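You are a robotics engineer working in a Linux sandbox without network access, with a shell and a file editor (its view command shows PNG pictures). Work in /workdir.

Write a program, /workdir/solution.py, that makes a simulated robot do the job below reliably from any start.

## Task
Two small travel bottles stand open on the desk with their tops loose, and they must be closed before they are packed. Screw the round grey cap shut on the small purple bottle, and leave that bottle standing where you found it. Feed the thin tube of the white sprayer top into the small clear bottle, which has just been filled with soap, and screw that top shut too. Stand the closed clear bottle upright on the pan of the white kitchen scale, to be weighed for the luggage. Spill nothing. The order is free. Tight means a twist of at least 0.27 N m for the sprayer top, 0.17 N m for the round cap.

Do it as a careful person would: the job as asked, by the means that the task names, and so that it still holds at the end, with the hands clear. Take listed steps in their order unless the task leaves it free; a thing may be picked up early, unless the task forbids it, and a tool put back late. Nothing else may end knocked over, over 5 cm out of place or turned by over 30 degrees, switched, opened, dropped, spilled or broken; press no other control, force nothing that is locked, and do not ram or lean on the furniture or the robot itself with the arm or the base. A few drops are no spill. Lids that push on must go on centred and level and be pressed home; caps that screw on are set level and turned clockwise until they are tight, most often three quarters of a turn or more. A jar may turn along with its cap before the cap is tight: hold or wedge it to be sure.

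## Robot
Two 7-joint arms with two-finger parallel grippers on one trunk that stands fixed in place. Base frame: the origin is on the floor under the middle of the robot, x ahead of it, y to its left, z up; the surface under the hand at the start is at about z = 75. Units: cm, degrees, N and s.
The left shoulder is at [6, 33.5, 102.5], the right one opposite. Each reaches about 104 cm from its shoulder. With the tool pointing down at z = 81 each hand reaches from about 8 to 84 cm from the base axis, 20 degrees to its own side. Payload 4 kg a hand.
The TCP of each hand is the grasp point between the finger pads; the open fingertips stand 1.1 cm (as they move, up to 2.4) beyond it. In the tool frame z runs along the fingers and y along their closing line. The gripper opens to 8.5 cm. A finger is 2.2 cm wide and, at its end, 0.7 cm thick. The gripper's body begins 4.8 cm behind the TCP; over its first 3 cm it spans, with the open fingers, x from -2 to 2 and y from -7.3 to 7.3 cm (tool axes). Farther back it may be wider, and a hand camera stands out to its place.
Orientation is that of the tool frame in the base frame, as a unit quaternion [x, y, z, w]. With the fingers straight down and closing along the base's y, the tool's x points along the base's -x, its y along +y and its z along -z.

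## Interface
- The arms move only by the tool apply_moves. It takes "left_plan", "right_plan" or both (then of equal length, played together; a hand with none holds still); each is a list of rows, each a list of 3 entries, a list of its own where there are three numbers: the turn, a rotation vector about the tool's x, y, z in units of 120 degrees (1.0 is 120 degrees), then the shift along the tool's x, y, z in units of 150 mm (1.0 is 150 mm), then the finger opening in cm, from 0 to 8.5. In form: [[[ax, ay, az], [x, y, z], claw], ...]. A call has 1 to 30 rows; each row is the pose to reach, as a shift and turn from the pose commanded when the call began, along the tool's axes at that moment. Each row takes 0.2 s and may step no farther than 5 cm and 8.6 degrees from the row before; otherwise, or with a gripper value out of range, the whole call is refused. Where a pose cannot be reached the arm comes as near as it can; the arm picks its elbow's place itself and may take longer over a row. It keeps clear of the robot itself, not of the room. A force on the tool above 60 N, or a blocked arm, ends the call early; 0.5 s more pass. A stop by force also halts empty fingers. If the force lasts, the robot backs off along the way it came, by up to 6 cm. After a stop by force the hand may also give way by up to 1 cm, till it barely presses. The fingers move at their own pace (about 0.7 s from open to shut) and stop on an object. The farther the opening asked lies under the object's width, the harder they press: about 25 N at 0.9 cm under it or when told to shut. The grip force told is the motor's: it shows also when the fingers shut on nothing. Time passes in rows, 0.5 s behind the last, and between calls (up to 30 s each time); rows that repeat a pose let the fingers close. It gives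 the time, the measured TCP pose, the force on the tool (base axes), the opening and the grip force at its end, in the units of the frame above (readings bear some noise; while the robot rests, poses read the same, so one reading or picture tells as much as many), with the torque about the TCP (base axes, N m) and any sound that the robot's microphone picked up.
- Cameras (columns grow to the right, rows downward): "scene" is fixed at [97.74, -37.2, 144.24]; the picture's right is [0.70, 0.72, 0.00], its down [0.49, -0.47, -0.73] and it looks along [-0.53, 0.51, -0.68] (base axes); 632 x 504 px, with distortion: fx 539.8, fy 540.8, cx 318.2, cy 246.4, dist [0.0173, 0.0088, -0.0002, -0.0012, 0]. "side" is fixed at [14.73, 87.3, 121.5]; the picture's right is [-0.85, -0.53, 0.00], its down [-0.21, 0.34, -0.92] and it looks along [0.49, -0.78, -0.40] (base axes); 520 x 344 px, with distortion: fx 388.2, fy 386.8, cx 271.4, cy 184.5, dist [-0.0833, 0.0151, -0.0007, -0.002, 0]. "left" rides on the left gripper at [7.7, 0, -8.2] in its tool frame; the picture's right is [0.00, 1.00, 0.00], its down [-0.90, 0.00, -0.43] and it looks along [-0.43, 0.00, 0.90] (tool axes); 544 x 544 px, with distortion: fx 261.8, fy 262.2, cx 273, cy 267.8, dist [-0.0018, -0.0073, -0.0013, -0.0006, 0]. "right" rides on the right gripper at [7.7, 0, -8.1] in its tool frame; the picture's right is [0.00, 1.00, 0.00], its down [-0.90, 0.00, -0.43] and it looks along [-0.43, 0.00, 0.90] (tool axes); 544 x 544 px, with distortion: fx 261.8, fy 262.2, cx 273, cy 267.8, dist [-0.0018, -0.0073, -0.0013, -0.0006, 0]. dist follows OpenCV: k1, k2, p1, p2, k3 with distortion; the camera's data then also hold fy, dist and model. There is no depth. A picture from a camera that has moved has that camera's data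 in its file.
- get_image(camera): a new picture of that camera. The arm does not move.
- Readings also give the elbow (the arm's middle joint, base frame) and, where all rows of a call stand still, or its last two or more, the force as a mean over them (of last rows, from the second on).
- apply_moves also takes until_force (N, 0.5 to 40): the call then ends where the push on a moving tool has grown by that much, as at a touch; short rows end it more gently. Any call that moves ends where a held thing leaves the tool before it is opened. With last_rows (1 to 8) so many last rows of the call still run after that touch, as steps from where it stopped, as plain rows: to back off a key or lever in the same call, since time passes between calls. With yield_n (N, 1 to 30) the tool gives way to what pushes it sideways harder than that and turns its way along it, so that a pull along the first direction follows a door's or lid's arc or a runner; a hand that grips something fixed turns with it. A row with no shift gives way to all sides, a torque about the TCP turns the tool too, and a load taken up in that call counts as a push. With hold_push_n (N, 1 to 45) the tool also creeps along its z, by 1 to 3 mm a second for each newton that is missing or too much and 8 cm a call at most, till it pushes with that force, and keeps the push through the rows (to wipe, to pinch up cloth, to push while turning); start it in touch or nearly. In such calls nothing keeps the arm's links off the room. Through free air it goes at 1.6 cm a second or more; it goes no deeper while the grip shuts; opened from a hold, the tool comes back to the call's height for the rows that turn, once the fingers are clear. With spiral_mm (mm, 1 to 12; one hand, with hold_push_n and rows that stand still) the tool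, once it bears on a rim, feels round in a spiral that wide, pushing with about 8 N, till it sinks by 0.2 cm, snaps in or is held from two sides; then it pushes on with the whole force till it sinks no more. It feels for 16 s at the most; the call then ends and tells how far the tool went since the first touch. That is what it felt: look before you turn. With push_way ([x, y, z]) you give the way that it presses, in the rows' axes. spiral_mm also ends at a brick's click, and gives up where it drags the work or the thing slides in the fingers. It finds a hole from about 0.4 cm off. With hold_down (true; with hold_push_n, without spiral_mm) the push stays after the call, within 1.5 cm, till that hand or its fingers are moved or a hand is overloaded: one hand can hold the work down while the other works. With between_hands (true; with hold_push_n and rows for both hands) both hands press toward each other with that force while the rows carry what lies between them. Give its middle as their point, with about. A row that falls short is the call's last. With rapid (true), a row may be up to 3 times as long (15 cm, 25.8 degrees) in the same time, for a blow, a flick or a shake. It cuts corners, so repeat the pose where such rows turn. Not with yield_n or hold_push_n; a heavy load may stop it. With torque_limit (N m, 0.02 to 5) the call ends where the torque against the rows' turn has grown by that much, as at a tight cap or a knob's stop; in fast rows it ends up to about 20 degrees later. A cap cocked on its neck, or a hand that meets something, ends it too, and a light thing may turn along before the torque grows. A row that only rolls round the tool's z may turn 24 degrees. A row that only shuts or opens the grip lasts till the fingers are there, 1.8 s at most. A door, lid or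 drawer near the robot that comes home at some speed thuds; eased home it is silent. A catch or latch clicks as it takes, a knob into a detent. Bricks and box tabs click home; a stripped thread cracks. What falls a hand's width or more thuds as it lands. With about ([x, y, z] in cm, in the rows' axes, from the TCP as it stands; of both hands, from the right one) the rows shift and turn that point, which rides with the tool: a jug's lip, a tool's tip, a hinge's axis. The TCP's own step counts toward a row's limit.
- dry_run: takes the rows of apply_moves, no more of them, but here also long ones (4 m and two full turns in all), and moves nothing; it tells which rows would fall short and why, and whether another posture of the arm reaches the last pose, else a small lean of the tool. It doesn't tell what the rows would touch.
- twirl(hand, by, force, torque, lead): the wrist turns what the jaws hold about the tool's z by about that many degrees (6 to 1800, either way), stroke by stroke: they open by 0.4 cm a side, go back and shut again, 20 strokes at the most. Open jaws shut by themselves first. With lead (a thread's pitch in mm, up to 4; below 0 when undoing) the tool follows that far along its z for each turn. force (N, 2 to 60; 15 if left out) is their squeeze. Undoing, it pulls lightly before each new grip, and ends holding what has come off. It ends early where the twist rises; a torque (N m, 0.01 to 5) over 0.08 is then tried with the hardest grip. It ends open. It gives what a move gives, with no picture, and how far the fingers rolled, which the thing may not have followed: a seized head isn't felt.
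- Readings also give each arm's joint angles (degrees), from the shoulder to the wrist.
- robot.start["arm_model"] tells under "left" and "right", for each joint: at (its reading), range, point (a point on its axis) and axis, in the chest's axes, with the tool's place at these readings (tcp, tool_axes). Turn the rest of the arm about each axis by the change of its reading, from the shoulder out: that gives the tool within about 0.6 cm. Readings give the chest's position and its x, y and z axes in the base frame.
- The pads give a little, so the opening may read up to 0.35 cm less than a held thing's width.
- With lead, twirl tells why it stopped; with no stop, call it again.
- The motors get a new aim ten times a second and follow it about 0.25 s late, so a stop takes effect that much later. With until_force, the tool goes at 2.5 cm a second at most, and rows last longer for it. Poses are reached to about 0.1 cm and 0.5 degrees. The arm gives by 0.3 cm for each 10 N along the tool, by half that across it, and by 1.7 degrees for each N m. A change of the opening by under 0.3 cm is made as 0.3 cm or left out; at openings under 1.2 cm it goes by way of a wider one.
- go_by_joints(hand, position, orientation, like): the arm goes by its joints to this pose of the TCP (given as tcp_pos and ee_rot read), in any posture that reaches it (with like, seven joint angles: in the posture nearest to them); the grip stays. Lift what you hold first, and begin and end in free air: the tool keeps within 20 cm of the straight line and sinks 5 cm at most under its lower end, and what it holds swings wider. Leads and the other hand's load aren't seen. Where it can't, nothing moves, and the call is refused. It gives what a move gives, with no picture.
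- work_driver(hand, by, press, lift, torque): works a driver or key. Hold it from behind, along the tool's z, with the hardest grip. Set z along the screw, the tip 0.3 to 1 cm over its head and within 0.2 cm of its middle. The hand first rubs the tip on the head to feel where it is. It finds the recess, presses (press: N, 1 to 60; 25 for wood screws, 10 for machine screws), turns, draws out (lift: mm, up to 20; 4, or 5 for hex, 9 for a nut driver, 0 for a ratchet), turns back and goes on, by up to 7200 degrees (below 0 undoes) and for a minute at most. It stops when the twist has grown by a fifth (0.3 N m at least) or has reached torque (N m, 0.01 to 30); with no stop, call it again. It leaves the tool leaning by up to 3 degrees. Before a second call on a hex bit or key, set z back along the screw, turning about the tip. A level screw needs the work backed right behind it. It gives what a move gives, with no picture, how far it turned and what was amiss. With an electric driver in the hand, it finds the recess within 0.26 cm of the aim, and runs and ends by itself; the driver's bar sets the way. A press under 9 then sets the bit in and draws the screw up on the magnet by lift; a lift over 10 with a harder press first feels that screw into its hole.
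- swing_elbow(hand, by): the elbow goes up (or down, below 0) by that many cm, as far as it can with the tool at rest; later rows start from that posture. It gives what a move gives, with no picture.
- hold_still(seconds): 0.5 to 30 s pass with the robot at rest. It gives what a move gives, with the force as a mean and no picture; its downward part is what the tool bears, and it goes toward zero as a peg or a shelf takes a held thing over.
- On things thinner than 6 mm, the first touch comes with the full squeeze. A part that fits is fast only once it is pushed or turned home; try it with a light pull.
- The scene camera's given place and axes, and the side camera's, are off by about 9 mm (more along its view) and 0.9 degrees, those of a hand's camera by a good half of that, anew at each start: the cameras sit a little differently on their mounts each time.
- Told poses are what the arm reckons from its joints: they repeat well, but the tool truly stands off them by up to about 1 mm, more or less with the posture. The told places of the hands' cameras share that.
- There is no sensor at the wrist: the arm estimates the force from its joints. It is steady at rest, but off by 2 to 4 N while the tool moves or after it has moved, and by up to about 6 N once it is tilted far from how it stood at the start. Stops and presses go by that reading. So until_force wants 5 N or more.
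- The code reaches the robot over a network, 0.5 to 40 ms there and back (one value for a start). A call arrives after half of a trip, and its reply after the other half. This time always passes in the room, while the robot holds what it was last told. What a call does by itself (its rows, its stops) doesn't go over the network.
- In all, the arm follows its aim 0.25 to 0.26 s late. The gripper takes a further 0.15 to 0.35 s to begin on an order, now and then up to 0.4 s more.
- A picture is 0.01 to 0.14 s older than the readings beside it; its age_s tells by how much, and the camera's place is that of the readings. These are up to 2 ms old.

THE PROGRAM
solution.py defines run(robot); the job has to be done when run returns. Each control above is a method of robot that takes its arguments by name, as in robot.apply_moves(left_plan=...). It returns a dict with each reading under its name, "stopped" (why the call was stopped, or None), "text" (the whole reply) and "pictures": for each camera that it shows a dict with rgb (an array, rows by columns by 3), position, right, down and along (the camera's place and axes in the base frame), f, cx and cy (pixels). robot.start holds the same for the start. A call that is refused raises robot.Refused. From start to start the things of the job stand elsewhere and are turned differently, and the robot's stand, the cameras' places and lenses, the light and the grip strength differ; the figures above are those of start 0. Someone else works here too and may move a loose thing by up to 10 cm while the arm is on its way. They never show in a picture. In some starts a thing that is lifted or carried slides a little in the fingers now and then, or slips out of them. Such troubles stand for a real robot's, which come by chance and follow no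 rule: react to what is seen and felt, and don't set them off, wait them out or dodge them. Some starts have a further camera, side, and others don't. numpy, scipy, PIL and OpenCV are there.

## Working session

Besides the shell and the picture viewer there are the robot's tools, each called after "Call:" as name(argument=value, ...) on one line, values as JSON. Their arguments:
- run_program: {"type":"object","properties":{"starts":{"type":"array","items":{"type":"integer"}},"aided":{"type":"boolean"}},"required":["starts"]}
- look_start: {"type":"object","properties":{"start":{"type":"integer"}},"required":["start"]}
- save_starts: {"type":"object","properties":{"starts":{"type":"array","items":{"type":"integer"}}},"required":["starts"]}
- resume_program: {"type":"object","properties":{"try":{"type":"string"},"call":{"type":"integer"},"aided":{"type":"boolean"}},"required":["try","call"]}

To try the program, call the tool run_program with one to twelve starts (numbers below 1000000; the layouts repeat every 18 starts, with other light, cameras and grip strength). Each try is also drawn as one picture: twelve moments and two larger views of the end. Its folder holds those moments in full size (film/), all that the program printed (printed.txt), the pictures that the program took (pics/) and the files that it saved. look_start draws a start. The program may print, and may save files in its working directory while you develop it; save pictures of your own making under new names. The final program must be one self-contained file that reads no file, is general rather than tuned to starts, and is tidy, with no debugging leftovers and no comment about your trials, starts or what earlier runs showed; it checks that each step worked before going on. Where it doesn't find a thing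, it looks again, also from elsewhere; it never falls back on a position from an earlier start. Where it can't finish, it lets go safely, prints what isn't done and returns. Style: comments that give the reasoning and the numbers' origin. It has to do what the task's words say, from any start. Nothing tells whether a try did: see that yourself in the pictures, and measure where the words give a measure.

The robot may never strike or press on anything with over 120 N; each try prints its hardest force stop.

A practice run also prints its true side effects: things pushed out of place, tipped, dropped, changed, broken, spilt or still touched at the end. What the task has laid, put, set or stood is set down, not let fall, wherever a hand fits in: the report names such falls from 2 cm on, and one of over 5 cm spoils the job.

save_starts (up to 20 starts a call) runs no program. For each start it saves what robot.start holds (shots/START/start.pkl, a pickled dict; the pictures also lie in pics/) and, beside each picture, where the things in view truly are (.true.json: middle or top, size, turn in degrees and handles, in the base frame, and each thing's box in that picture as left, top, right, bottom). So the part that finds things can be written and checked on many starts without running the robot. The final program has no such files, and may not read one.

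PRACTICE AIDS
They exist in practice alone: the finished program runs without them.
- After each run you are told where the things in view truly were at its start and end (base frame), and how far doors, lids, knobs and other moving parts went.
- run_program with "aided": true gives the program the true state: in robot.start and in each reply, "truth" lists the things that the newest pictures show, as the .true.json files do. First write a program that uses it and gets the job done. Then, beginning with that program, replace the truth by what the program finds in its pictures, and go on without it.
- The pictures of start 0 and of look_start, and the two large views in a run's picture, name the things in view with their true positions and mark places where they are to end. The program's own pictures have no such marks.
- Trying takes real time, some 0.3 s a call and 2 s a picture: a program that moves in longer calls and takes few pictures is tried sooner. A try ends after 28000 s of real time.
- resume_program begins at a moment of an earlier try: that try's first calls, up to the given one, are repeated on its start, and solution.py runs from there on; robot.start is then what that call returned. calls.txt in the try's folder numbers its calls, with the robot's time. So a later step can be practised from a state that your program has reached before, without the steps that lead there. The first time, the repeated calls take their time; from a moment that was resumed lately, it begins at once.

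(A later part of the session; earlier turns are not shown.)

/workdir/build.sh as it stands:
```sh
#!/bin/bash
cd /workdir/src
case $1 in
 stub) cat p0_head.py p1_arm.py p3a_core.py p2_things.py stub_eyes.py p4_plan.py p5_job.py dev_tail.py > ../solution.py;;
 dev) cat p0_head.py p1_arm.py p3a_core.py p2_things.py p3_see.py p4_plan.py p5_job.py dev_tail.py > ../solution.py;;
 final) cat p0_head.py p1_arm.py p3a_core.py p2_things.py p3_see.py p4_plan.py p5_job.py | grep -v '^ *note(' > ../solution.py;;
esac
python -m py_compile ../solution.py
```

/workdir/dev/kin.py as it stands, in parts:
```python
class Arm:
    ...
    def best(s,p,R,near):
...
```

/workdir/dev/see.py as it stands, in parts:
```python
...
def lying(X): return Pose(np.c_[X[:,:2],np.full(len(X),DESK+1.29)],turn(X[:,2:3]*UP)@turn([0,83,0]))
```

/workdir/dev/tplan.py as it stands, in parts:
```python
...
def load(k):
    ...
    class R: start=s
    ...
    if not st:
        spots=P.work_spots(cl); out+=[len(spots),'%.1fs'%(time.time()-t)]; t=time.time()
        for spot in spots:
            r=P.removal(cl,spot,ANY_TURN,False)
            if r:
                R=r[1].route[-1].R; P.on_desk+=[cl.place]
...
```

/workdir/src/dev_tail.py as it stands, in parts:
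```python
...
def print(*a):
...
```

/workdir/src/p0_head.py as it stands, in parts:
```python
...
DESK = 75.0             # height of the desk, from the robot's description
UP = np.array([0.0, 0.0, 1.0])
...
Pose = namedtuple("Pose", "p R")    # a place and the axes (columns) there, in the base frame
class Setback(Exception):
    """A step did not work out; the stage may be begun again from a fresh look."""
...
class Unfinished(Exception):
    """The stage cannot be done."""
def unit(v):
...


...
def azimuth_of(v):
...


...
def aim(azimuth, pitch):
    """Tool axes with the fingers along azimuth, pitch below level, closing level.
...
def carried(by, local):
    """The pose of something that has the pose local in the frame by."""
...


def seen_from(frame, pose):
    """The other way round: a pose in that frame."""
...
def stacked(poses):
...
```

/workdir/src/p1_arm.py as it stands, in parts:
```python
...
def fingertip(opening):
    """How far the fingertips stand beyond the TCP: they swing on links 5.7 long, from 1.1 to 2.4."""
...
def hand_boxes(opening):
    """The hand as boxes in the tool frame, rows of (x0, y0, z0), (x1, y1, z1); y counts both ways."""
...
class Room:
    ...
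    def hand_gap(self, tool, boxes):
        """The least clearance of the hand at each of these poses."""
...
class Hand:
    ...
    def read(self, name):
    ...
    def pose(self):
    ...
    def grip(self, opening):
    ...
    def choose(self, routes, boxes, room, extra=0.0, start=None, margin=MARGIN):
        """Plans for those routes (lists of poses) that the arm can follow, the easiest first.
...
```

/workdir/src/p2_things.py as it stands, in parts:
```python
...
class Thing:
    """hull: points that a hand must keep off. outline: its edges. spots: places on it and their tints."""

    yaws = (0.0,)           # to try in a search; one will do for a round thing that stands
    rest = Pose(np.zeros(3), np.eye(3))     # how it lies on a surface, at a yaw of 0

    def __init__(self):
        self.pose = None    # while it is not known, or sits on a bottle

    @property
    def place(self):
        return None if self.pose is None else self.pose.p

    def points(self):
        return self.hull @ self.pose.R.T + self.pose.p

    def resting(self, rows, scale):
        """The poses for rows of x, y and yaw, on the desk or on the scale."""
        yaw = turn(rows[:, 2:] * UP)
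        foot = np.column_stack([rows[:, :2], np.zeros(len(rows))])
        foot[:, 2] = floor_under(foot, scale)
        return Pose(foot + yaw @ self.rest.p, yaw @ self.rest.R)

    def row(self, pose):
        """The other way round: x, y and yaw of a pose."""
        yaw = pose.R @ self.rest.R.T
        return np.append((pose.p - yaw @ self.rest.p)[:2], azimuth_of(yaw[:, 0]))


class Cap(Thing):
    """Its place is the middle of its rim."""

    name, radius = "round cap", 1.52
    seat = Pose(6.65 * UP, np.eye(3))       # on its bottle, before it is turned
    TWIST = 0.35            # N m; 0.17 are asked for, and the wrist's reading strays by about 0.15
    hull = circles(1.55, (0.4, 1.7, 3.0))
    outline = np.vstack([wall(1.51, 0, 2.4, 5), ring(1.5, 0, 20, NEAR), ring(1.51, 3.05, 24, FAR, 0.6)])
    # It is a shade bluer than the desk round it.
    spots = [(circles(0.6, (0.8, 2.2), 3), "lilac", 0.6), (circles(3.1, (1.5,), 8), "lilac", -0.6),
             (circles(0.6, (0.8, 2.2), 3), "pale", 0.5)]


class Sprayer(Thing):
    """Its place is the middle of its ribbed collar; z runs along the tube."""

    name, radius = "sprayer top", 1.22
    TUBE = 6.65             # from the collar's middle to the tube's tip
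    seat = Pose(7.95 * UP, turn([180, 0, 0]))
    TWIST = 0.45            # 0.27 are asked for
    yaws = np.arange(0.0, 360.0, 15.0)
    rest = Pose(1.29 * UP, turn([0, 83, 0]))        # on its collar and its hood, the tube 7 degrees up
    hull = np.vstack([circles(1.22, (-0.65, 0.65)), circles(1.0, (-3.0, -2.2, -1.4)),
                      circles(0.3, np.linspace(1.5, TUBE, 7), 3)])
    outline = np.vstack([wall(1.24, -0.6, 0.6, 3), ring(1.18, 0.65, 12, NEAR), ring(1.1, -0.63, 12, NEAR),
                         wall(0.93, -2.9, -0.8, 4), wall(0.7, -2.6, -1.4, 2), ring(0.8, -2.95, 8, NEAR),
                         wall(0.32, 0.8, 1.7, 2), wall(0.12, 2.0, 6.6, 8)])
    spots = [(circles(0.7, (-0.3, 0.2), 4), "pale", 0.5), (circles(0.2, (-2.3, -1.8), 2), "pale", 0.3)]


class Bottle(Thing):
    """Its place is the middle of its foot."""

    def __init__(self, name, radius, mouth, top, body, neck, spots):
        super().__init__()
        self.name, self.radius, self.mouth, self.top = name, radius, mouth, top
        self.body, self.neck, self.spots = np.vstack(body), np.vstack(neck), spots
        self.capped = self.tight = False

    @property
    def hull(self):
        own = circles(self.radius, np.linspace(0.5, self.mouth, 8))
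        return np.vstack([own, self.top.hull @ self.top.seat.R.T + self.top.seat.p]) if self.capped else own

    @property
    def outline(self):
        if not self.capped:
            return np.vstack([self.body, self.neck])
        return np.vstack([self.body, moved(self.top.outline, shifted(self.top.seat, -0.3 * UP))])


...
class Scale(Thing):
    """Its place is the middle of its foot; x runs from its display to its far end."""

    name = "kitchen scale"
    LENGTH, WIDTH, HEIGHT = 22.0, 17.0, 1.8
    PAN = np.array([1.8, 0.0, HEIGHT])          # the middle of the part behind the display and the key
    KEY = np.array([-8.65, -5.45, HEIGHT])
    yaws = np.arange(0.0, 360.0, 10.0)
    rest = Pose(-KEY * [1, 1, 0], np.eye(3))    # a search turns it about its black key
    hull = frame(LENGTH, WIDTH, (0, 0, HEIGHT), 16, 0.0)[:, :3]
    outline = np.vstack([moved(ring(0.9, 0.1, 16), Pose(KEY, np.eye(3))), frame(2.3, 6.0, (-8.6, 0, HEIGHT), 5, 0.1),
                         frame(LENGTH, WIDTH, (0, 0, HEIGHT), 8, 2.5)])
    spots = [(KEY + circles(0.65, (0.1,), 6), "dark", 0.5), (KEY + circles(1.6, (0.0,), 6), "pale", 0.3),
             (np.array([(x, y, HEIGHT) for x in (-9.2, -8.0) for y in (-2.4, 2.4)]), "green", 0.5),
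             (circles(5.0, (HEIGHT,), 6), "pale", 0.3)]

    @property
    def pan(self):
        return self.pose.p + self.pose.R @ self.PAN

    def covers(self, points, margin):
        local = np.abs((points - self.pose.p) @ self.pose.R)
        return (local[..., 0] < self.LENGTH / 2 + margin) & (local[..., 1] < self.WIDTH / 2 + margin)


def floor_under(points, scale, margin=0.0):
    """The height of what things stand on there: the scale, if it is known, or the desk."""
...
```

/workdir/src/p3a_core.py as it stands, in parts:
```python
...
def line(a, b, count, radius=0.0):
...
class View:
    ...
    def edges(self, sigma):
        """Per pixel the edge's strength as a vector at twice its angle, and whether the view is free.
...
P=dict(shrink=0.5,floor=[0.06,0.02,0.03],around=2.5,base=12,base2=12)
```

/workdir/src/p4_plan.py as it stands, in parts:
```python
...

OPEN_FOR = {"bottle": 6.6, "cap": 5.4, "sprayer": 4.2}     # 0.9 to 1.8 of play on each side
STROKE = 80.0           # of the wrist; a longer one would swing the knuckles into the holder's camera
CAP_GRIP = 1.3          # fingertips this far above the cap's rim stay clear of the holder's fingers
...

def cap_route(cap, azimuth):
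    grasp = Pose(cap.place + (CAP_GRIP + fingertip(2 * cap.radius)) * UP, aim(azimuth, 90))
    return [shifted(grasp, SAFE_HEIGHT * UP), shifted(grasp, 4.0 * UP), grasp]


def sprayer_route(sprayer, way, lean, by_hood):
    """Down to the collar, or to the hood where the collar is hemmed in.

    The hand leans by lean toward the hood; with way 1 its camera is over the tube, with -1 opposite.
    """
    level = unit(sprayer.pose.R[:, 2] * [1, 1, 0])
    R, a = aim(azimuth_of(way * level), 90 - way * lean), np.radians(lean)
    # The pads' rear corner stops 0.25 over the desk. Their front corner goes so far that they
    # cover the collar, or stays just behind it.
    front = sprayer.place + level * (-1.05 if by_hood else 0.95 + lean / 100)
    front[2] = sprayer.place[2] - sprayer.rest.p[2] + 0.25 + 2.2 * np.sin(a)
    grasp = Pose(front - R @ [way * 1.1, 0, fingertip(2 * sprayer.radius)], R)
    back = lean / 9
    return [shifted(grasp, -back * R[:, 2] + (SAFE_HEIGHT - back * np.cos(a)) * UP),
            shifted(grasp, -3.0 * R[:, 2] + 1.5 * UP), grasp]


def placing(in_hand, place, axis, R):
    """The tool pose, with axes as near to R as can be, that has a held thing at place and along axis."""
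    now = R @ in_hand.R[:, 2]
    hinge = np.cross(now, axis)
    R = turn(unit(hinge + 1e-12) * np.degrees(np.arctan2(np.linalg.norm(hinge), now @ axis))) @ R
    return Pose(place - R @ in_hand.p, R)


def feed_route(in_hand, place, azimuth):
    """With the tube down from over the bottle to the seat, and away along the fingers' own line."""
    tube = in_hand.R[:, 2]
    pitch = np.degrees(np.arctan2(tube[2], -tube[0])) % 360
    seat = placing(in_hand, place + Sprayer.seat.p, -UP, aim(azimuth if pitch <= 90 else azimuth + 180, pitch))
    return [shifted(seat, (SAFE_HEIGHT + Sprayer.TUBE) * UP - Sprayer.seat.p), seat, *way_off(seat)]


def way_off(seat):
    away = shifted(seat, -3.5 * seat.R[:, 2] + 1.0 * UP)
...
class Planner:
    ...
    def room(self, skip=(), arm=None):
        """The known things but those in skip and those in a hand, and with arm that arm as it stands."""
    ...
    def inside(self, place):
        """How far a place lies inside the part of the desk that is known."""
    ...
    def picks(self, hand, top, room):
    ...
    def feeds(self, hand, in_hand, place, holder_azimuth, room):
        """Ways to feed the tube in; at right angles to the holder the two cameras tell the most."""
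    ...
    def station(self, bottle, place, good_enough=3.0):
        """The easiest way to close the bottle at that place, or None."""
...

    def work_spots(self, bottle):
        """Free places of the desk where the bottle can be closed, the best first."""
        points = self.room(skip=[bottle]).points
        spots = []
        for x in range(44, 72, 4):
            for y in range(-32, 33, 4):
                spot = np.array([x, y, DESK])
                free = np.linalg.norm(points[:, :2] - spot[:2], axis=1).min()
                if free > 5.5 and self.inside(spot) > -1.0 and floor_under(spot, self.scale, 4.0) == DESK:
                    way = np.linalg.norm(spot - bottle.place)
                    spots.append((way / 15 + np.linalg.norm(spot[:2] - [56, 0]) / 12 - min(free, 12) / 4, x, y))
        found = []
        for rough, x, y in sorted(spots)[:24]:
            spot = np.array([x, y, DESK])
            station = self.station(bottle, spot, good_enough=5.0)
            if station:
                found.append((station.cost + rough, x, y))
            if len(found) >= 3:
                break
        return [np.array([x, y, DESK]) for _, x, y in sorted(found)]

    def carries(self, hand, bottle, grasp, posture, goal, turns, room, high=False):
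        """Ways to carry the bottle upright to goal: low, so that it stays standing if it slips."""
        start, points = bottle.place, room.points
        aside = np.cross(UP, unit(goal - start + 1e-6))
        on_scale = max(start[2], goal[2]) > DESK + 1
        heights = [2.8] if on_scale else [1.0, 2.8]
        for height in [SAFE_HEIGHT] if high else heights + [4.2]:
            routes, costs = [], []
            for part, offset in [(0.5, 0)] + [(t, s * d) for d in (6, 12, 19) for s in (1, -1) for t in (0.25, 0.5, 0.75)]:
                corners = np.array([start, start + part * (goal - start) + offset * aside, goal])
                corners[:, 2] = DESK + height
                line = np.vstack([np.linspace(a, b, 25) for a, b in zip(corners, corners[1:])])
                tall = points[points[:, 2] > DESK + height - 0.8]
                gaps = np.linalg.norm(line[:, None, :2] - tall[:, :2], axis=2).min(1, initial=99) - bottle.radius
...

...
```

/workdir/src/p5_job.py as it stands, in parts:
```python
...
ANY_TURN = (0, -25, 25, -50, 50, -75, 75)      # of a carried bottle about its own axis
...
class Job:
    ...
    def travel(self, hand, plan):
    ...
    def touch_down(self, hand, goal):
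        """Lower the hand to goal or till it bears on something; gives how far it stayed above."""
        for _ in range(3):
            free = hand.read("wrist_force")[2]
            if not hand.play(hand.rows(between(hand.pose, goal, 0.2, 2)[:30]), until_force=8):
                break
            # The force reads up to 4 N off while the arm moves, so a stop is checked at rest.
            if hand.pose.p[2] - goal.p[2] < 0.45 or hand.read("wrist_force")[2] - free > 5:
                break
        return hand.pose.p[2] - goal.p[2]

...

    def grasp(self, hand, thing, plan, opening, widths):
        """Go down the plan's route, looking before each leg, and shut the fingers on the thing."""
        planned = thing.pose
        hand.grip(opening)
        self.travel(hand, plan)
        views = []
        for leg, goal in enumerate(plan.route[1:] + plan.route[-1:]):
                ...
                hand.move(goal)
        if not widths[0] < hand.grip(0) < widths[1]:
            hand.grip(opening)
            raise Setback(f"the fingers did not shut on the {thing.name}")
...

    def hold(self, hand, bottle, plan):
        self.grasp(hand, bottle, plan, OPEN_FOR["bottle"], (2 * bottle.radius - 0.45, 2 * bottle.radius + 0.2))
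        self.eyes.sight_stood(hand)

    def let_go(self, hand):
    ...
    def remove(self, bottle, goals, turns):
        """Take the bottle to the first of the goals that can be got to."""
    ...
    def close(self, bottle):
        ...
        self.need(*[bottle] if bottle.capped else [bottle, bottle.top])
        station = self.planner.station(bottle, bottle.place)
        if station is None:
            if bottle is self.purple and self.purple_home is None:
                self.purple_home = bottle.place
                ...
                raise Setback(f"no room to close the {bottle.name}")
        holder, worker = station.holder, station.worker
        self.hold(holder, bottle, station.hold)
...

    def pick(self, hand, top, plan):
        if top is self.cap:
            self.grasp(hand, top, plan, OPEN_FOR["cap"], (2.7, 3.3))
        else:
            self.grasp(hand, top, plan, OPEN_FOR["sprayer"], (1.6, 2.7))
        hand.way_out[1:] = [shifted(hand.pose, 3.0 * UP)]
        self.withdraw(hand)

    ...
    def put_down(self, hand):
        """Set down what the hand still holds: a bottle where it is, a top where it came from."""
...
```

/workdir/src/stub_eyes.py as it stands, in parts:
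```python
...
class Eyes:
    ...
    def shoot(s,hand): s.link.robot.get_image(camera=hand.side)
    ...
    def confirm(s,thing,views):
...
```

```bash
cd /workdir && python - <<'EOF'
s=open('src/p2_things.py').read()
s=s.replace("""(np.array([(x, y, HEIGHT) for x in (-9.2, -8.0) for y in (-2.4, 2.4)]), "green", 0.5),""","""(np.array([(x, y, 0) for x in (-9.2, -8.0) for y in (-2.4, 2.4)]) + HEIGHT * UP, "green", 0.5),""")
open('src/p2_things.py','w').write(s)
EOF
export OMP_NUM_THREADS=1; (python dev/tplan.py 0 1 2 3 4 5 6 7 8 > /tmp/a.txt 2>&1 & python dev/tplan.py 9 10 11 12 13 14 15 16 17 > /tmp/b.txt 2>&1; wait); cat /tmp/a.txt /tmp/b.txt
```

```text
0 purple 3.7 right az0 p22 0.7s | clear None 3 12.0s [52.  0.] right az0 p40 0.2s 7.1 left az10 p22 | scale 3.7 h2.8 4.0s
1 purple 3.7 right az-20 p22 0.6s | clear None 3 5.5s [60.  0.] right az-15 p40 0.3s 6.9 left az0 p22 | scale 3.0 h2.8 2.4s
2 purple 3.5 left az50 p22 1.2s | clear None 3 5.9s [52. -8.] right az0 p40 0.2s 7.2 left az20 p22 | scale 3.7 h2.8 2.0s
3 purple 3.5 left az40 p22 1.3s | clear None 3 1.3s [ 56. -16.] left az15 p40 1.6s 7.0 left az30 p22 | scale [] 0.5s left
4 purple 4.1 left az-50 p22 1.2s | clear None 3 2.3s [ 48. -20.] left az-15 p40 1.5s 7.7 left az-30 p22 | scale 3.0 h2.8 0.9s
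5 purple 3.4 left az-80 p22 1.2s | clear None 3 1.9s [ 56. -12.] right az30 p40 0.3s 7.1 left az-30 p22 | scale 2.8 h2.8 0.4s
6 purple 4.3 right az-30 p22 0.7s | clear None 3 5.1s [60. -4.] right az0 p40 0.2s 6.9 left az-10 p22 | scale 3.0 h2.8 2.2s
7 purple 3.6 left az40 p22 1.5s | clear None 3 7.5s [56.  0.] right az0 p40 0.2s 7.1 left az0 p22 | scale [] 2.7s right
8 purple 3.7 left az50 p22 1.5s | clear None 3 5.1s [60.  0.] right az15 p40 0.4s 7.0 left az10 p22 | scale 4.5 h2.8 2.0s
9 purple 4.0 left az10 p22 1.5s | clear None 3 5.7s [56. -4.] right az45 p40 1.7s 6.9 left az0 p22 | scale 3.0 h2.8 2.1s
10 purple 3.4 left az-20 p22 0.6s | clear None 3 3.6s [ 52. -12.] left az0 p40 0.2s 6.9 left az30 p22 | scale 2.6 h2.8 1.4s
11 purple 3.3 left az-10 p22 0.6s | clear None 3 3.5s [60. -8.] left az15 p40 0.3s 7.9 left az-10 p22 | scale 2.7 h2.8 1.0s
12 purple 3.9 left az30 p22 1.2s | clear None 3 9.0s [48.  0.] left az15 p40 1.2s 7.7 left az30 p22 | scale 3.4 h2.8 3.3s
13 purple 5.3 right az0 p20 0.6s | clear None 3 6.9s [60.  0.] right az0 p40 0.2s 6.9 left az0 p22 | scale 4.0 h2.8 2.5s
14 purple 4.7 left az-70 p22 0.5s | clear None 0 6.8s 0.0s None
15 purple 6.0 right az10 p20 0.5s | clear None 3 4.9s [60. -8.] right az0 p40 0.2s 6.9 left az-10 p22 | scale 3.3 h2.8 1.6s
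16 purple 4.1 right az40 p22 1.3s | clear None 3 6.9s [56.  0.] left az0 p40 0.2s 7.2 left az0 p22 | scale 3.3 h2.8 1.7s
17 purple 3.9 left az40 p22 1.2s | clear None 3 6.3s [56.  0.] right az0 p40 0.9s 7.2 left az0 p22 | scale 3.3 h2.8 1.7s
```

```bash
cd /workdir && cat > /tmp/t.py <<'EOF'
import sys; sys.argv=['x']
__name__='m'
exec(open('/workdir/dev/tplan.py').read())
j=load(14); P,pu,cl,cap,sp,sc=j.planner,j.purple,j.clear,j.cap,j.sprayer,j.scale
for t in j.things: print(t.name,t.place.round(1))
print(sp.pose.R[:,2])
P.on_desk+=[cap.place,pu.place]; cap.pose=None; pu.capped=True
points=P.room(skip=[cl]).points
for x in range(44,76,4):
    o=''
    for y in range(-32,33,4):
        spot=np.array([x,y,DESK]); free=np.linalg.norm(points[:, :2] - spot[:2], axis=1).min()
        if free<=5.5 or floor_under(spot,sc,4.)!=DESK: o+='  #  '; continue
        ins=P.inside(spot)
        if ins<-6: o+='  .  '; continue
        st=P.station(cl,spot,good_enough=20)
        o+=('%4.1f'%st.cost if st else '  x ')+('o' if ins<=-1 else ' ')
    print(x,o,flush=True)
EOF
OMP_NUM_THREADS=1 python /tmp/t.py
```

```text
kitchen scale [58.  10.1 75. ]
purple bottle [ 62.7 -18.2  75. ]
clear bottle [ 74.6 -29.   75. ]
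sprayer top [ 66.2 -19.6  76.3]
round cap [ 52. -17.  75.]
[-0.93220163 -0.3408049   0.12186934]
44   .    .    .    .    .    .    .    .    #    #    #    #    #    #    .    .    .  
48   .    .    .    x o  x o  x o  x o  x o  #    #    #    #    #    #    #    .    .  
52   .    .    .    x o  x    x    x    x    #    #    #    #    #    #    #    .    .  
56   .    .    #    #    #    x    x    x    #    #    #    #    #    #    #    .    .  
60   .    x o  #    #    #    #    x    x    #    #    #    #    #    #    #    .    .  
64   .    x o  #    #    #    #    x    x    #    #    #    #    #    #    #    .    .  
68   x o  x o  #    #    #    x    x    x    #    #    #    #    #    #    #    .    .  
72   x o  x    #    #    #    x o  x o  x o  #    #    #    #    #    #    .    .    .  
```

View /workdir/shots/14/pics/000_scene.png

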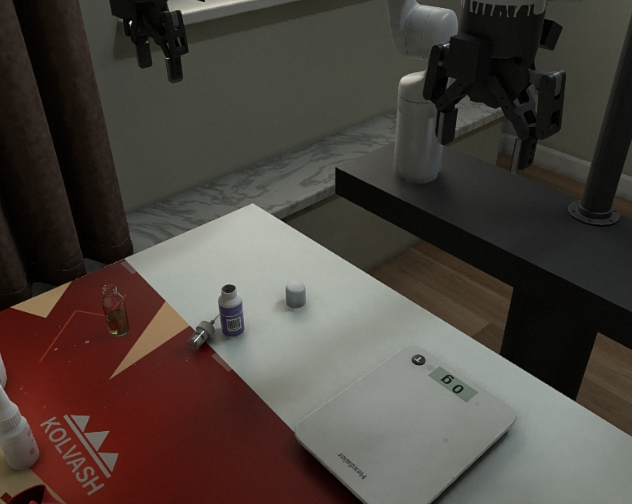

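```bash
cd /workdir && cat > /tmp/t.py <<'EOF'
import sys; sys.argv=['x']
__name__='m'
exec(open('/workdir/dev/tplan.py').read())
j=load(14); P,pu,cl,cap,sp,sc=j.planner,j.purple,j.clear,j.cap,j.sprayer,j.scale
P.on_desk+=[cap.place,pu.place]; cap.pose=None; pu.capped=True
room=P.room(skip=[cl])
print([ (h.side,[(p.index,round(p.cost,1)) for p in P.picks(h,sp,room)]) for h in j.hands])
kinds = [(1, 45, 0.0), (1, 37, 0.6), (-1, 35, 2.5), (-1, 25, 2.5), (-1, 15, 3.0), (-1, 5, 3.5)]
for hood in (0,1):
  for way,lean,_ in kinds:
    r=sprayer_route(sp,way,lean,hood)
    print(hood,way,lean,room.hand_gap(stacked(r),hand_boxes(4.2)).round(2),P.room(skip=[cl,sp]).hand_gap(stacked(r),hand_boxes(4.2)).round(2))
EOF
OMP_NUM_THREADS=1 python /tmp/t.py; grep -n "def picks" -A14 src_old_v1/p4_plan.py; grep -n "def sprayer_route" -A18 src_old_v1/p4_plan.py
```

```text
[('left', []), ('right', [(11, np.float64(7.5))])]
0 1 45 [13.92  2.05  0.25] [13.92  2.05  0.25]
0 1 37 [13.93  1.8   0.16] [13.93  1.8   0.16]
0 -1 35 [13.94  1.73  0.13] [13.94  1.73  0.13]
0 -1 25 [13.95  1.35  0.15] [13.95  1.35  0.15]
0 -1 15 [13.96  0.94  0.17] [13.96  0.94  0.17]
0 -1 5 [13.97  0.03  0.  ] [13.97  0.03  0.  ]
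1 1 45 [13.92  3.28  0.92] [13.92  4.5   0.92]
1 1 37 [13.93  3.41  0.93] [13.93  4.17  0.93]
1 -1 35 [13.94  3.44  0.94] [13.94  4.08  0.94]
1 -1 25 [13.95  3.53  0.95] [13.95  3.6   0.95]
1 -1 15 [13.96  3.09  0.96] [13.96  3.09  0.96]
1 -1 5 [13.97  2.    0.97] [13.97  2.    0.97]
97:    def picks(self, hand, top, room):
98-        if isinstance(top, Sprayer):
99-            # A lean of 45 degrees leaves the hand a good slope both here and over the bottle.
100-            kinds = [(1, 45, 0.0), (1, 37, 0.6), (-1, 35, 2.5), (-1, 25, 2.5), (-1, 15, 3.0), (-1, 5, 3.5)]
101-            routes = [sprayer_route(top, way, lean, hood) for hood in (0, 1) for way, lean, _ in kinds]
102-            costs = [cost + 2.0 * hood for hood in (0, 1) for *_, cost in kinds]
103-            return hand.choose(routes, hand_boxes(OPEN_FOR["sprayer"]), room, costs)
104-        routes = [cap_route(top, azimuth) for azimuth in range(-180, 180, 30)]
105-        return hand.choose(routes, hand_boxes(OPEN_FOR["cap"]), room)
106-
107-    def feeds(self, hand, collar, axis, place, holder_azimuth, room):
108-        """Ways to feed the tube in; at right angles to the holder the two cameras tell the most."""
109-        angles = [sign * angle for sign in (1, -1) for angle in (90, 105, 120, 135, 150)]
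110-        routes = [feed_route(collar, axis, place, holder_azimuth + angle) for angle in angles]
111-        return hand.choose(routes, hand_boxes(3.6), room, [(abs(a) - 90) / 60 for a in angles], margin=0.45)
33:def sprayer_route(sprayer, way, lean, by_hood):
34-    """Down to the collar, or to the hood where the collar is hemmed in.
35-
36-    The hand leans by lean toward the hood; with way 1 its camera is over the tube, with -1 opposite.
37-    """
38-    level = unit(sprayer.axis * [1, 1, 0])
39-    R, a = aim(azimuth_of(way * level), 90 - way * lean), np.radians(lean)
40-    # The pads' rear corner stops 0.25 over the desk. Their front corner goes so far that they
41-    # cover the collar, or stays just behind it.
42-    front = sprayer.place + level * (-0.9 if by_hood else 1.1 + lean / 100)
43-    front[2] = sprayer.place[2] - sprayer.radius + 0.25 + 2.2 * np.sin(a)
44-    grasp = Pose(front - R @ [way * 1.1, 0, fingertip(2 * sprayer.radius)], R)
45-    back = lean / 9
46-    return [shifted(grasp, -back * R[:, 2] + (SAFE_HEIGHT - back * np.cos(a)) * UP),
47-            shifted(grasp, -3.0 * R[:, 2] + 1.5 * UP), grasp]
48-
49-
50-def sprayer_pose(collar, axis, place, azimuth):
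51-    """The tool pose that puts a held sprayer (collar, axis in the tool frame) at place, tube down."""
```

```bash
cd /workdir && grep -n "##\|WATCH\|sight\|END\|REFUS" runs/015_start14/log.txt | cut -c1-200 | head -40; cat > /tmp/t.py <<'EOF'
import sys; sys.argv=['x']
__name__='m'
exec(open('/workdir/dev/tplan.py').read())
for k in range(18):
    j=load(k); P,pu,cl,cap,sp,sc=j.planner,j.purple,j.clear,j.cap,j.sprayer,j.scale
    P.on_desk+=[cap.place,pu.place]; cap.pose=None; pu.capped=True
    room=P.room(skip=[cl])
    print(k,sp.place[:2].round(0),round(azimuth_of(sp.pose.R[:,2])),[ (h.side,[(p.index,round(float(p.cost),1)) for p in P.picks(h,sp,room)][:4]) for h in j.hands])
EOF
OMP_NUM_THREADS=1 python /tmp/t.py
```

```text
22:REFUSED it found no way there; nothing moved [ 85. -11. 107.] [  2.  42. -10.  66. -43.  26. -45.]
23:REFUSED it found no way there; nothing moved [ 81. -56. 133.] [-22.  25.  -2.  64. -32.  21. -23.]
89:   WATCH travel spray bottle in None [ 74.6 -29.   78.9] -> [56.  -7.9 78.9] tilt 0 yaw -153.0
106:## Setback: the right hand fell short of its goal
111:   WATCH clear sprayer hood in None [ 68.  -19.   76.1] -> [58.  -8.6 85.3] tilt 4 yaw -115.0
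129:   WATCH travel spray bottle in None [56.  -7.9 78.9] -> [52.  -4.1 78.9] tilt 0 yaw -154.0
130:   WATCH clear sprayer hood in None [58.  -8.6 85.3] -> [ 67.8 -17.6  76.1] tilt 95 yaw 72.0
137:## Setback: the sprayer top is not where it was
154:   WATCH travel spray bottle in None [52.  -4.  78.9] -> [52.1 -8.  78.9] tilt 0 yaw -154.0
166:## Setback: no way to feed the tube in
170:   WATCH clear sprayer hood in None [ 67.8 -17.6  76.1] -> [ 77.9 -17.9  76.1] tilt 96 yaw 61.0
188:## Setback: the right arm was stopped: stopped (right hand): the held thing left the tool; the commanded pose is now the measured one
196:## Not done: the clear bottle is not closed: no hand can move the clear bottle
197:## Not done: the clear bottle is not on the scale: the bottle is not closed
198:END real 593 cpu 28
0 [68. -1.] 56 [('left', [(1, 5.0), (3, 5.2), (4, 5.7), (2, 5.7)]), ('right', [(0, 1.9), (1, 2.6), (6, 4.1), (7, 4.6)])]
1 [73. -1.] 56 [('left', []), ('right', [(0, 1.8), (1, 2.3), (6, 3.8), (7, 4.3)])]
2 [68. -1.] 56 [('left', [(1, 5.0), (3, 5.2), (4, 5.7), (2, 5.7)]), ('right', [(0, 2.0), (1, 2.7), (6, 4.1), (7, 4.7)])]
3 [ 68. -11.] 56 [('left', []), ('right', [(0, 2.1), (1, 2.5), (6, 4.2), (7, 4.4)])]
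4 [ 63. -11.] 56 [('left', []), ('right', [(0, 2.4), (1, 2.7), (6, 4.3), (7, 4.6)])]
5 [ 68. -11.] 56 [('left', []), ('right', [(0, 2.1), (1, 2.8), (6, 4.0), (3, 4.3)])]
6 [73. -6.] 56 [('left', []), ('right', [(0, 1.9), (1, 2.4), (6, 3.8), (7, 4.3)])]
7 [68. -1.] 56 [('left', [(1, 4.9), (3, 5.2), (2, 5.7), (4, 5.7)]), ('right', [(0, 2.0), (1, 2.7), (6, 4.1), (2, 4.6)])]
8 [73. -6.] 56 [('left', []), ('right', [(0, 1.8), (1, 2.3), (6, 3.8), (7, 4.3)])]
9 [73. -6.] 56 [('left', []), ('right', [(0, 1.8), (1, 2.3), (6, 3.7), (7, 4.2)])]
10 [68. -6.] 56 [('left', []), ('right', [(0, 2.1), (1, 2.7), (6, 4.3), (2, 4.6)])]
11 [73. -1.] 56 [('left', []), ('right', [(6, 3.7), (7, 4.3), (8, 6.7), (9, 7.2)])]
12 [63. -1.] 56 [('left', [(0, 2.4), (1, 3.1), (3, 4.3), (2, 4.3)]), ('right', [(0, 2.4), (1, 3.6), (6, 4.3), (3, 5.3)])]
13 [73. -6.] 56 [('left', []), ('right', [(0, 1.8), (1, 2.3), (6, 3.7), (7, 4.2)])]
14 [ 66. -20.] -160 [('left', []), ('right', [(11, 7.5)])]
15 [73. -6.] 56 [('left', []), ('right', [(0, 1.8), (1, 2.3), (6, 3.7), (7, 4.2)])]
16 [68. -6.] 56 [('left', []), ('right', [(0, 2.0), (1, 2.5), (6, 4.2), (7, 4.5)])]
17 [68. -6.] 56 [('left', []), ('right', [(0, 2.1), (1, 2.5), (6, 4.2), (7, 4.5)])]
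```

```bash
cd /workdir && python - <<'EOF'
s=open('src/p4_plan.py').read()
def rep(a,b):
    global s
    assert s.count(a)==1,(a,s.count(a)); s=s.replace(a,b)
rep('''def cap_route(cap, azimuth):
    grasp = Pose(cap.place + (CAP_GRIP + fingertip(2 * cap.radius)) * UP, aim(azimuth, 90))''','''def cap_route(pose, azimuth):
    grasp = Pose(pose.p + (CAP_GRIP + fingertip(2 * Cap.radius)) * UP, aim(azimuth, 90))''')
rep('def sprayer_route(sprayer, way, lean, by_hood):','def sprayer_route(pose, way, lean, by_hood):')
rep('level = unit(sprayer.pose.R[:, 2] * [1, 1, 0])','level = unit(pose.R[:, 2] * [1, 1, 0])')
rep('''    front = sprayer.place + level * (-1.05 if by_hood else 0.95 + lean / 100)
    front[2] = sprayer.place[2] - sprayer.rest.p[2] + 0.25 + 2.2 * np.sin(a)
    grasp = Pose(front - R @ [way * 1.1, 0, fingertip(2 * sprayer.radius)], R)''','''    front = pose.p + level * (-1.05 if by_hood else 0.95 + lean / 100)
    front[2] = pose.p[2] - Sprayer.rest.p[2] + 0.25 + 2.2 * np.sin(a)
    grasp = Pose(front - R @ [way * 1.1, 0, fingertip(2 * Sprayer.radius)], R)''')
rep('''    pitch = np.degrees(np.arctan2(tube[2], -tube[0])) % 360
    seat = placing(in_hand, place + Sprayer.seat.p, -UP, aim(azimuth if pitch <= 90 else azimuth + 180, pitch))
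''','''    seat = placing(in_hand, place + Sprayer.seat.p, -UP, aim(azimuth, np.degrees(np.arctan2(tube[2], tube[0]))))
''') if 0 else None
open('src/p4_plan.py','w').write(s)
EOF
cat > /tmp/t.py <<'EOF'
import sys; sys.argv=['x']
__name__='m'
exec(open('/workdir/dev/tplan.py').read())
j=load(0); sp=j.sprayer
for way,lean in ((1,45),(1,37),(-1,35),(-1,5)):
    r=sprayer_route(sp.pose,way,lean,0); ih=seen_from(r[-1],sp.pose); t=ih.R[:,2]
    f=feed_route(ih,np.array([50,0,75.]),0)
    print(way,lean,ih.p.round(2),t.round(2),np.degrees(np.arctan2(t[2], -t[0])) % 360, f[1].R.round(2).tolist())
EOF
python /tmp/t.py
```

```text
1 45 [-0.25  0.    1.76] [ 0.79 -0.    0.62] 142.00000000000003 [[-0.62, 0.0, 0.79], [0.0, 1.0, 0.0], [-0.79, 0.0, -0.62]]
1 37 [-0.13  0.    1.81] [ 0.87 -0.    0.5 ] 150.0 [[-0.5, 0.0, 0.87], [0.0, 1.0, 0.0], [-0.87, 0.0, -0.5]]
-1 35 [ 0.09 -0.    1.82] [-0.88 -0.    0.47] 28.000000000000007 [[0.47, 0.0, 0.88], [-0.0, -1.0, 0.0], [0.88, -0.0, -0.47]]
-1 5 [-0.18  0.    1.45] [-1.   -0.   -0.03] 358.0 [[0.03, -0.0, -1.0], [-0.0, 1.0, -0.0], [1.0, 0.0, 0.03]]
```

```bash
cd /workdir && python - <<'EOF'
s=open('src/p4_plan.py').read()
def rep(a,b):
    global s
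    assert s.count(a)==1,(a,s.count(a)); s=s.replace(a,b)
rep('''    """With the tube down from over the bottle to the seat, and away along the fingers' own line."""
    tube = in_hand.R[:, 2]
    pitch = np.degrees(np.arctan2(tube[2], -tube[0])) % 360
    seat = placing(in_hand, place + Sprayer.seat.p, -UP, aim(azimuth if pitch <= 90 else azimuth + 180, pitch))
''','''    """With the tube down from over the bottle to the seat, and away along the fingers' own line.

    The hand has tipped over for this, so its camera is underneath and sees the tube and the mouth.
    """
    tube = in_hand.R[:, 2]
    R = aim(azimuth + 180, np.degrees(np.arctan2(tube[2], -tube[0])))
    seat = placing(in_hand, place + Sprayer.seat.p, -UP, R)
''')
a=s.index('    def picks(self, hand, top, room):'); b=s.index('    def feeds(')
s=s[:a]+'''    def picks(self, hand, top, room, anyhow=False):
        """Ways to take the top so that it can be set on its bottle, or with anyhow in whatever way."""
        routes, costs = zip(*pick_routes(top, top.pose, anyhow))
        return hand.choose(routes, hand_boxes(top.OPEN), room, costs)

'''+s[b:]
rep('''def placing(in_hand''','''def pick_routes(top, pose, anyhow):
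    """Routes to a top that lies at that pose, each with its cost."""
    if isinstance(top, Cap):
        return [(cap_route(pose, azimuth), 0.0) for azimuth in range(-180, 180, 30)]
    # A lean of about 45 degrees leaves the hand a good slope both here and over the bottle.
    kinds = [(way, lean) for way in (1, -1) for lean in (5, 20, 35)] if anyhow else [(1, 45), (1, 37)]
    return [(sprayer_route(pose, way, lean, hood), 2.0 * hood + 0.07 * abs(lean - kinds[0][1]))
            for hood in (0, 1) for way, lean in kinds]


def placing(in_hand''')
a=s.index('    def work_spots(self, bottle):'); b=s.index('    def carries(')
s=s[:a]+'''    def free_spots(self, thing, xs):
        """Places on the known desk with room round them, each with a cost: the way there and the crowding."""
        points = self.room(skip=[thing]).points
        for spot in (np.array([x, y, DESK]) for x in xs for y in range(-32, 33, 4)):
            free = np.linalg.norm(points[:, :2] - spot[:2], axis=1).min()
            if free > 5.5 and self.inside(spot) > -1.0 and floor_under(spot, self.scale, 4.0) == DESK:
                yield spot, np.linalg.norm(spot - thing.place) / 15 - min(free, 12) / 4

    def work_spots(self, bottle):
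        """Free places where the bottle can be closed, the best first; both arms reach (56, 0) best."""
        spots = [(cost + np.linalg.norm(spot[:2] - [56, 0]) / 12, *spot)
                 for spot, cost in self.free_spots(bottle, range(44, 72, 4))]
        found = []
        for cost, *spot in sorted(spots)[:24]:
            station = self.station(bottle, np.array(spot), good_enough=5.0)
            if station:
                found.append((station.cost + cost, *spot))
            if len(found) >= 3:
                break
        return [np.array(spot) for _, *spot in sorted(found)]

    def relay(self, bottle):
        """For a top that lies awkwardly: a hand, its plans to take it and to lay it down, and its pose there."""
        top = bottle.top
        was, room, emptied = top.pose, self.room(), self.room(skip=[top])
        yaws = range(-60, 61, 20) if isinstance(top, Sprayer) else (0,)
        spots = [(spot, yaw, cost) for spot, cost in self.free_spots(top, range(56, 77, 4)) for yaw in yaws]
        poses = [top.lying(np.append(spot[:2], yaw), None) for spot, yaw, _ in spots]
        takes = [(hand, take) for hand in self.hands for take in self.picks(hand, top, room, anyhow=True)[:3]]
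        routes = [pick_routes(top, pose, False)[6 * isinstance(top, Cap)][0] for pose in poses]
        handy = [plan for hand in self.hands
                 for plan in hand.choose(routes, hand_boxes(top.OPEN), emptied, [cost for *_, cost in spots])]
        for plan in sorted(handy, key=lambda plan: plan.cost)[:12]:
            pose = poses[plan.index]
            for hand, take in sorted(takes, key=lambda pair: pair[1].cost):
                route = [carried(pose, seen_from(was, step)) for step in take.route]
                lays = hand.choose([route], hand_boxes(top.OPEN), emptied)
                if lays:
                    top.pose = pose
                    helps = self.station(bottle, bottle.place) or self.work_spots(bottle)
                    top.pose = was
                    if helps:
                        return hand, take, lays[0], pose
                    break
        raise Unfinished(f"no two hands get at the {bottle.name} and its top")

'''+s[b:]
s=s.replace('OPEN_FOR = {"bottle": 6.6, "cap": 5.4, "sprayer": 4.2}     # 0.9 to 1.8 of play on each side\n','')
for a,b in (('bottle','Bottle'),('cap','Cap'),('sprayer','Sprayer')): s=s.replace('OPEN_FOR["%s"]'%a,b+'.OPEN')
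open('src/p4_plan.py','w').write(s)

s=open('src/p2_things.py').read()
rep('''    def row(self, pose):''','''    def lying(self, row, scale):
        return Pose(*(part[0] for part in self.resting(row[None], scale)))

    def row(self, pose):''')
rep('''    name, radius = "round cap", 1.52
''','''    name, radius = "round cap", 1.52
    OPEN, WIDTHS = 5.4, (2.7, 3.3)
''')
rep('''    name, radius = "sprayer top", 1.22
''','''    name, radius = "sprayer top", 1.22
    OPEN, WIDTHS = 4.2, (1.6, 2.7)
''')
rep('''    """Its place is the middle of its foot."""

    def __init__(self, name, radius, mouth, top, body, neck, spots):
        super().__init__()
''','''    """Its place is the middle of its foot."""

    OPEN = 6.6

    def __init__(self, name, radius, mouth, top, body, neck, spots):
        super().__init__()
        self.WIDTHS = (2 * radius - 0.45, 2 * radius + 0.2)
''')
rep('''    """hull: points that a hand must keep off. outline: its edges. spots: places on it and their tints."""
''','''    """hull: points that a hand must keep off. outline: its edges. spots: places on it and their tints.

    OPEN: how far the fingers open for it. WIDTHS: between these the opening reads when they hold it.
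    """
''')
open('src/p2_things.py','w').write(s)

s=open('src/p5_job.py').read()
rep('def grasp(self, hand, thing, plan, opening, widths):','def grasp(self, hand, thing, plan):')
rep('''        hand.grip(opening)
        self.travel(hand, plan)
        views = []''','''        hand.grip(thing.OPEN)
        self.travel(hand, plan)
        views = []''')
rep('''        if not widths[0] < hand.grip(0) < widths[1]:
            hand.grip(opening)''','''        if not thing.WIDTHS[0] < hand.grip(0) < thing.WIDTHS[1]:
            hand.grip(thing.OPEN)''')
rep('self.grasp(hand, bottle, plan, OPEN_FOR["bottle"], (2 * bottle.radius - 0.45, 2 * bottle.radius + 0.2))','self.grasp(hand, bottle, plan)')
rep('''        if top is self.cap:
            self.grasp(hand, top, plan, OPEN_FOR["cap"], (2.7, 3.3))
        else:
            self.grasp(hand, top, plan, OPEN_FOR["sprayer"], (1.6, 2.7))
''','''        self.grasp(hand, top, plan)
''')
a=s.index('        station = self.planner.station(bottle, bottle.place)\n        if station is None:\n            if bottle is self.purple'); b=s.index('        holder, worker = station.holder')
s=s[:a]+'''        for _ in range(3):
            station = self.planner.station(bottle, bottle.place)
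            if station:
                break
            self.make_room(bottle)
        else:
            raise Setback(f"no room to close the {bottle.name}")
'''+s[b:]
rep('''    def pick(self, hand, top, plan):''','''    def make_room(self, bottle):
        """Take the bottle to where both hands get at it; if the top is the trouble, lay that elsewhere."""
        spots = self.planner.work_spots(bottle)
        if spots or bottle.capped:
            if bottle is self.purple and self.purple_home is None:
                self.purple_home = bottle.place
            self.remove(bottle, spots, (0,) if bottle is self.purple else ANY_TURN)
            return
        hand, take, lay, pose = self.planner.relay(bottle)
        self.pick(hand, bottle.top, take)
        hand.taken_by, bottle.top.pose = lay, pose
        self.put_down(hand)
        self.let_go(hand)
        self.eyes.confirm(bottle.top, [self.eyes.shoot(hand)])

    def pick(self, hand, top, plan):''')
for a,b in (('bottle','Bottle'),('cap','Cap'),('sprayer','Sprayer')): s=s.replace('OPEN_FOR["%s"]'%a,b+'.OPEN')
open('src/p5_job.py','w').write(s)

s=open('dev/tplan.py').read()
rep('''        spots=P.work_spots(cl); out+=''','''        spots=P.work_spots(cl)
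        if not spots:
            h,take,lay,pose=P.relay(cl); P.on_desk+=[sp.place]; sp.pose=pose; out+=['RELAY',h.side,take.index,sp.row(pose).round()]; spots=P.work_spots(cl)
        out+=''')
open('dev/tplan.py','w').write(s)
EOF
export OMP_NUM_THREADS=1; (python dev/tplan.py 14 11 > /tmp/a.txt 2>&1 & python dev/tplan.py 0 3 12 > /tmp/b.txt 2>&1; wait); cat /tmp/a.txt /tmp/b.txt; ./build.sh stub
```

```text
14 purple 4.7 left az-70 p22 0.5s | clear None RELAY right 9 [ 68.  -8. -60.] 3 13.8s [ 52. -12.] right az30 p40 0.7s 6.6 left az0 p22 | scale 2.7 h2.8 2.6s
11 purple 3.3 left az-10 p22 0.6s | clear None 3 2.4s [60. -8.] left az15 p40 0.3s 7.9 left az-10 p22 | scale 2.7 h2.8 0.8s
0 purple 3.7 right az0 p22 0.6s | clear None 3 6.1s [52.  0.] right az0 p40 0.2s 7.1 left az10 p22 | scale 3.7 h2.8 2.3s
3 purple 3.5 left az40 p22 1.3s | clear None 3 1.0s [ 56. -16.] left az15 p40 1.6s 7.0 left az30 p22 | scale [] 0.4s left
12 purple 3.9 left az30 p22 1.1s | clear None 3 4.8s [48.  0.] left az15 p40 1.1s 7.7 left az30 p22 | scale 3.4 h2.8 1.8s
```

Call:
run_program(starts=[18,32], aided=true)

```text
start 18: the program ran to its end; ended at 851 s after 331 calls; force stops 0; side effects: none; picture: runs/018_start18/film.png
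truly, at the start (base frame, cm): cooling lotion bottle middle [61.6, 26.1, 78.7], turned -15.0 degrees; travel spray bottle middle [71.3, -15.9, 78.9], turned -140.0 degrees; kitchen scale pan top [59.8, 47.2, 76.8], turned -90.0 degrees; round cap middle [52.0, -7.0, 76.5], turned -90.0 degrees; kitchen scale tare button middle [49.4, 41.7, 76.9], slid to -0.0 (shut 0.0, open 0.2); clear sprayer hood middle [66.5, -2.1, 76.1], turned -24.0 degrees; sprayer button middle [66.5, -2.2, 76.1], slid to -0.0 (shut 0.0, open 0.4); sprayer top middle [69.1, 1.7, 76.6], turned -24.0 degrees; kitchen scale middle [58.0, 47.2, 75.9], turned -90.0 degrees; hand soap pump middle [92.6, -18.6, 93.7], slid to -0.0 (shut 0.0, open 1.3)
truly, at the end (base frame, cm): cooling lotion bottle middle [61.0, 26.1, 78.7], turned -47.0 degrees; travel spray bottle middle [59.8, 47.2, 80.7], turned -58.0 degrees; kitchen scale pan top [59.8, 47.2, 76.8], turned -90.0 degrees; clear sprayer hood middle [59.8, 47.2, 86.1], turned 17.0 degrees; sprayer button middle [59.8, 47.2, 86.3], slid to -0.0 (shut 0.0, open 0.4); sprayer top middle [59.8, 47.2, 81.6], turned 17.0 degrees; kitchen scale middle [58.0, 47.2, 75.9], turned -90.0 degrees; kitchen scale tare button middle [49.4, 41.7, 76.9], slid to -0.0 (shut 0.0, open 0.2); round cap middle [61.0, 26.1, 82.9], turned 8.0 degrees; tissue middle [80.8, 52.9, 75.4], its own corners [[76.0, 62.9, 75.0], [72.9, 44.3, 75.4], [78.8, 51.2, 76.1], [89.7, 60.4, 75.1]], 85% lying open; crumpled tissue middle [82.2, 31.9, 75.7], its own corners [[75.5, 33.2, 76.0], [80.8, 25.4, 75.8], [88.8, 29.9, 75.6], [85.3, 38.6, 75.5]], 74% lying open; left desk drawer middle [59.0, 64.6, 64.9], slid to 0.0 (shut 0.0, open 35.0); hair tie crimp middle [88.3,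 43.0, 75.2], turned 135.0 degrees; hair tie middle [88.5, 41.5, 75.2]; pocket tissue pack middle [76.8, 70.2, 76.1], turned 10.0 degrees
truly, parts that move: kitchen scale tare button slides from 0 (shut) to 2 (open) mm: -0 at the start, -0 to -0 on the way, -0 at the end; sprayer button slides from 0 (shut) to 4 (open) mm: -0 at the start, -0 to -0 on the way, -0 at the end; hand soap pump slides from 0 (shut) to 13 (open) mm: -0 at the start, -0 to -0 on the way, -0 at the end; right desk drawer slides from 0 (shut) to 350 (open) mm: 0 at the start, 0 to 0 on the way, 0 at the end; left desk drawer slides from 0 (shut) to 350 (open) mm: 0 at the start, 0 to 0 on the way, 0 at the end; laptop lid turns from 0 (shut) to 135 (open) degrees: -0 at the start, -0 to -0 on the way, -0 at the end
Trouble in closing the clear bottle: the sprayer top does not get tight

start 32: the program ran to its end; ended at 466 s after 226 calls; force stops 0; side effects: none; picture: runs/018_start32/film.png
truly, at the start (base frame, cm): cooling lotion bottle middle [62.7, -18.2, 78.7], turned -78.0 degrees; travel spray bottle middle [74.6, -29.0, 78.9], turned -109.0 degrees; kitchen scale pan top [59.8, 10.1, 76.8], turned -90.0 degrees; kitchen scale tare button middle [49.4, 4.6, 76.9], slid to -0.0 (shut 0.0, open 0.2); round cap middle [52.0, -17.0, 76.5], turned -90.0 degrees; kitchen scale middle [58.0, 10.1, 75.9], turned -90.0 degrees; sprayer top middle [63.7, -20.6, 76.5], turned -67.0 degrees; sprayer button middle [68.1, -19.0, 76.1], slid to -0.0 (shut 0.0, open 0.4); clear sprayer hood middle [68.0, -19.0, 76.1], turned -67.0 degrees
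truly, at the end (base frame, cm): cooling lotion bottle middle [62.7, -17.9, 78.7], turned -77.0 degrees; travel spray bottle middle [59.8, 10.1, 80.7], turned -75.0 degrees; kitchen scale pan top [59.8, 10.1, 76.8], turned -90.0 degrees; clear sprayer hood middle [59.8, 10.1, 86.1], turned -19.0 degrees; sprayer button middle [59.8, 10.1, 86.3], slid to -0.0 (shut 0.0, open 0.4); sprayer top middle [59.8, 10.1, 81.6], turned -19.0 degrees; kitchen scale middle [58.0, 10.1, 75.9], turned -90.0 degrees; kitchen scale tare button middle [49.4, 4.6, 76.9], slid to -0.0 (shut 0.0, open 0.2); round cap middle [62.7, -17.9, 82.9], turned 30.0 degrees; right desk drawer middle [59.0, -10.3, 64.9], slid to 0.0 (shut 0.0, open 35.0); crumpled tissue middle [82.2, 21.9, 75.7], its own corners [[75.5, 23.2, 76.0], [80.8, 15.4, 75.8], [88.8, 19.9, 75.6], [85.3, 28.6, 75.5]], 74% lying open; left desk drawer middle [59.0, 54.6, 64.9], slid to 0.0 (shut 0.0, open 35.0); leather pouch middle [95.3, -0.2, 78.9]; pocket tissue pack middle [76.8, 60.2, 76.1], turned 10.0 degrees; pointed cap middle [92.6, -16.5, 84.1], turned -90.0 degrees; USB plug middle [96.6, 14.6, 75.8], turned 82.0 degrees
truly, parts that move: kitchen scale tare button slides from 0 (shut) to 2 (open) mm: -0 at the start, -0 to -0 on the way, -0 at the end; sprayer button slides from 0 (shut) to 4 (open) mm: -0 at the start, -0 to -0 on the way, -0 at the end; right desk drawer slides from 0 (shut) to 350 (open) mm: 0 at the start, 0 to 0 on the way, 0 at the end; left desk drawer slides from 0 (shut) to 350 (open) mm: 0 at the start, 0 to 0 on the way, 0 at the end; laptop lid turns from 0 (shut) to 135 (open) degrees: -0 at the start, -0 to -0 on the way, -0 at the end; hand soap pump slides from 0 (shut) to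 13 (open) mm: -0 at the start, -0 to -0 on the way, -0 at the end; lamp neck turns from -25 (shut) to 20 (open) degrees: 0 at the start, 0 to 0 on the way, 0 at the end
```

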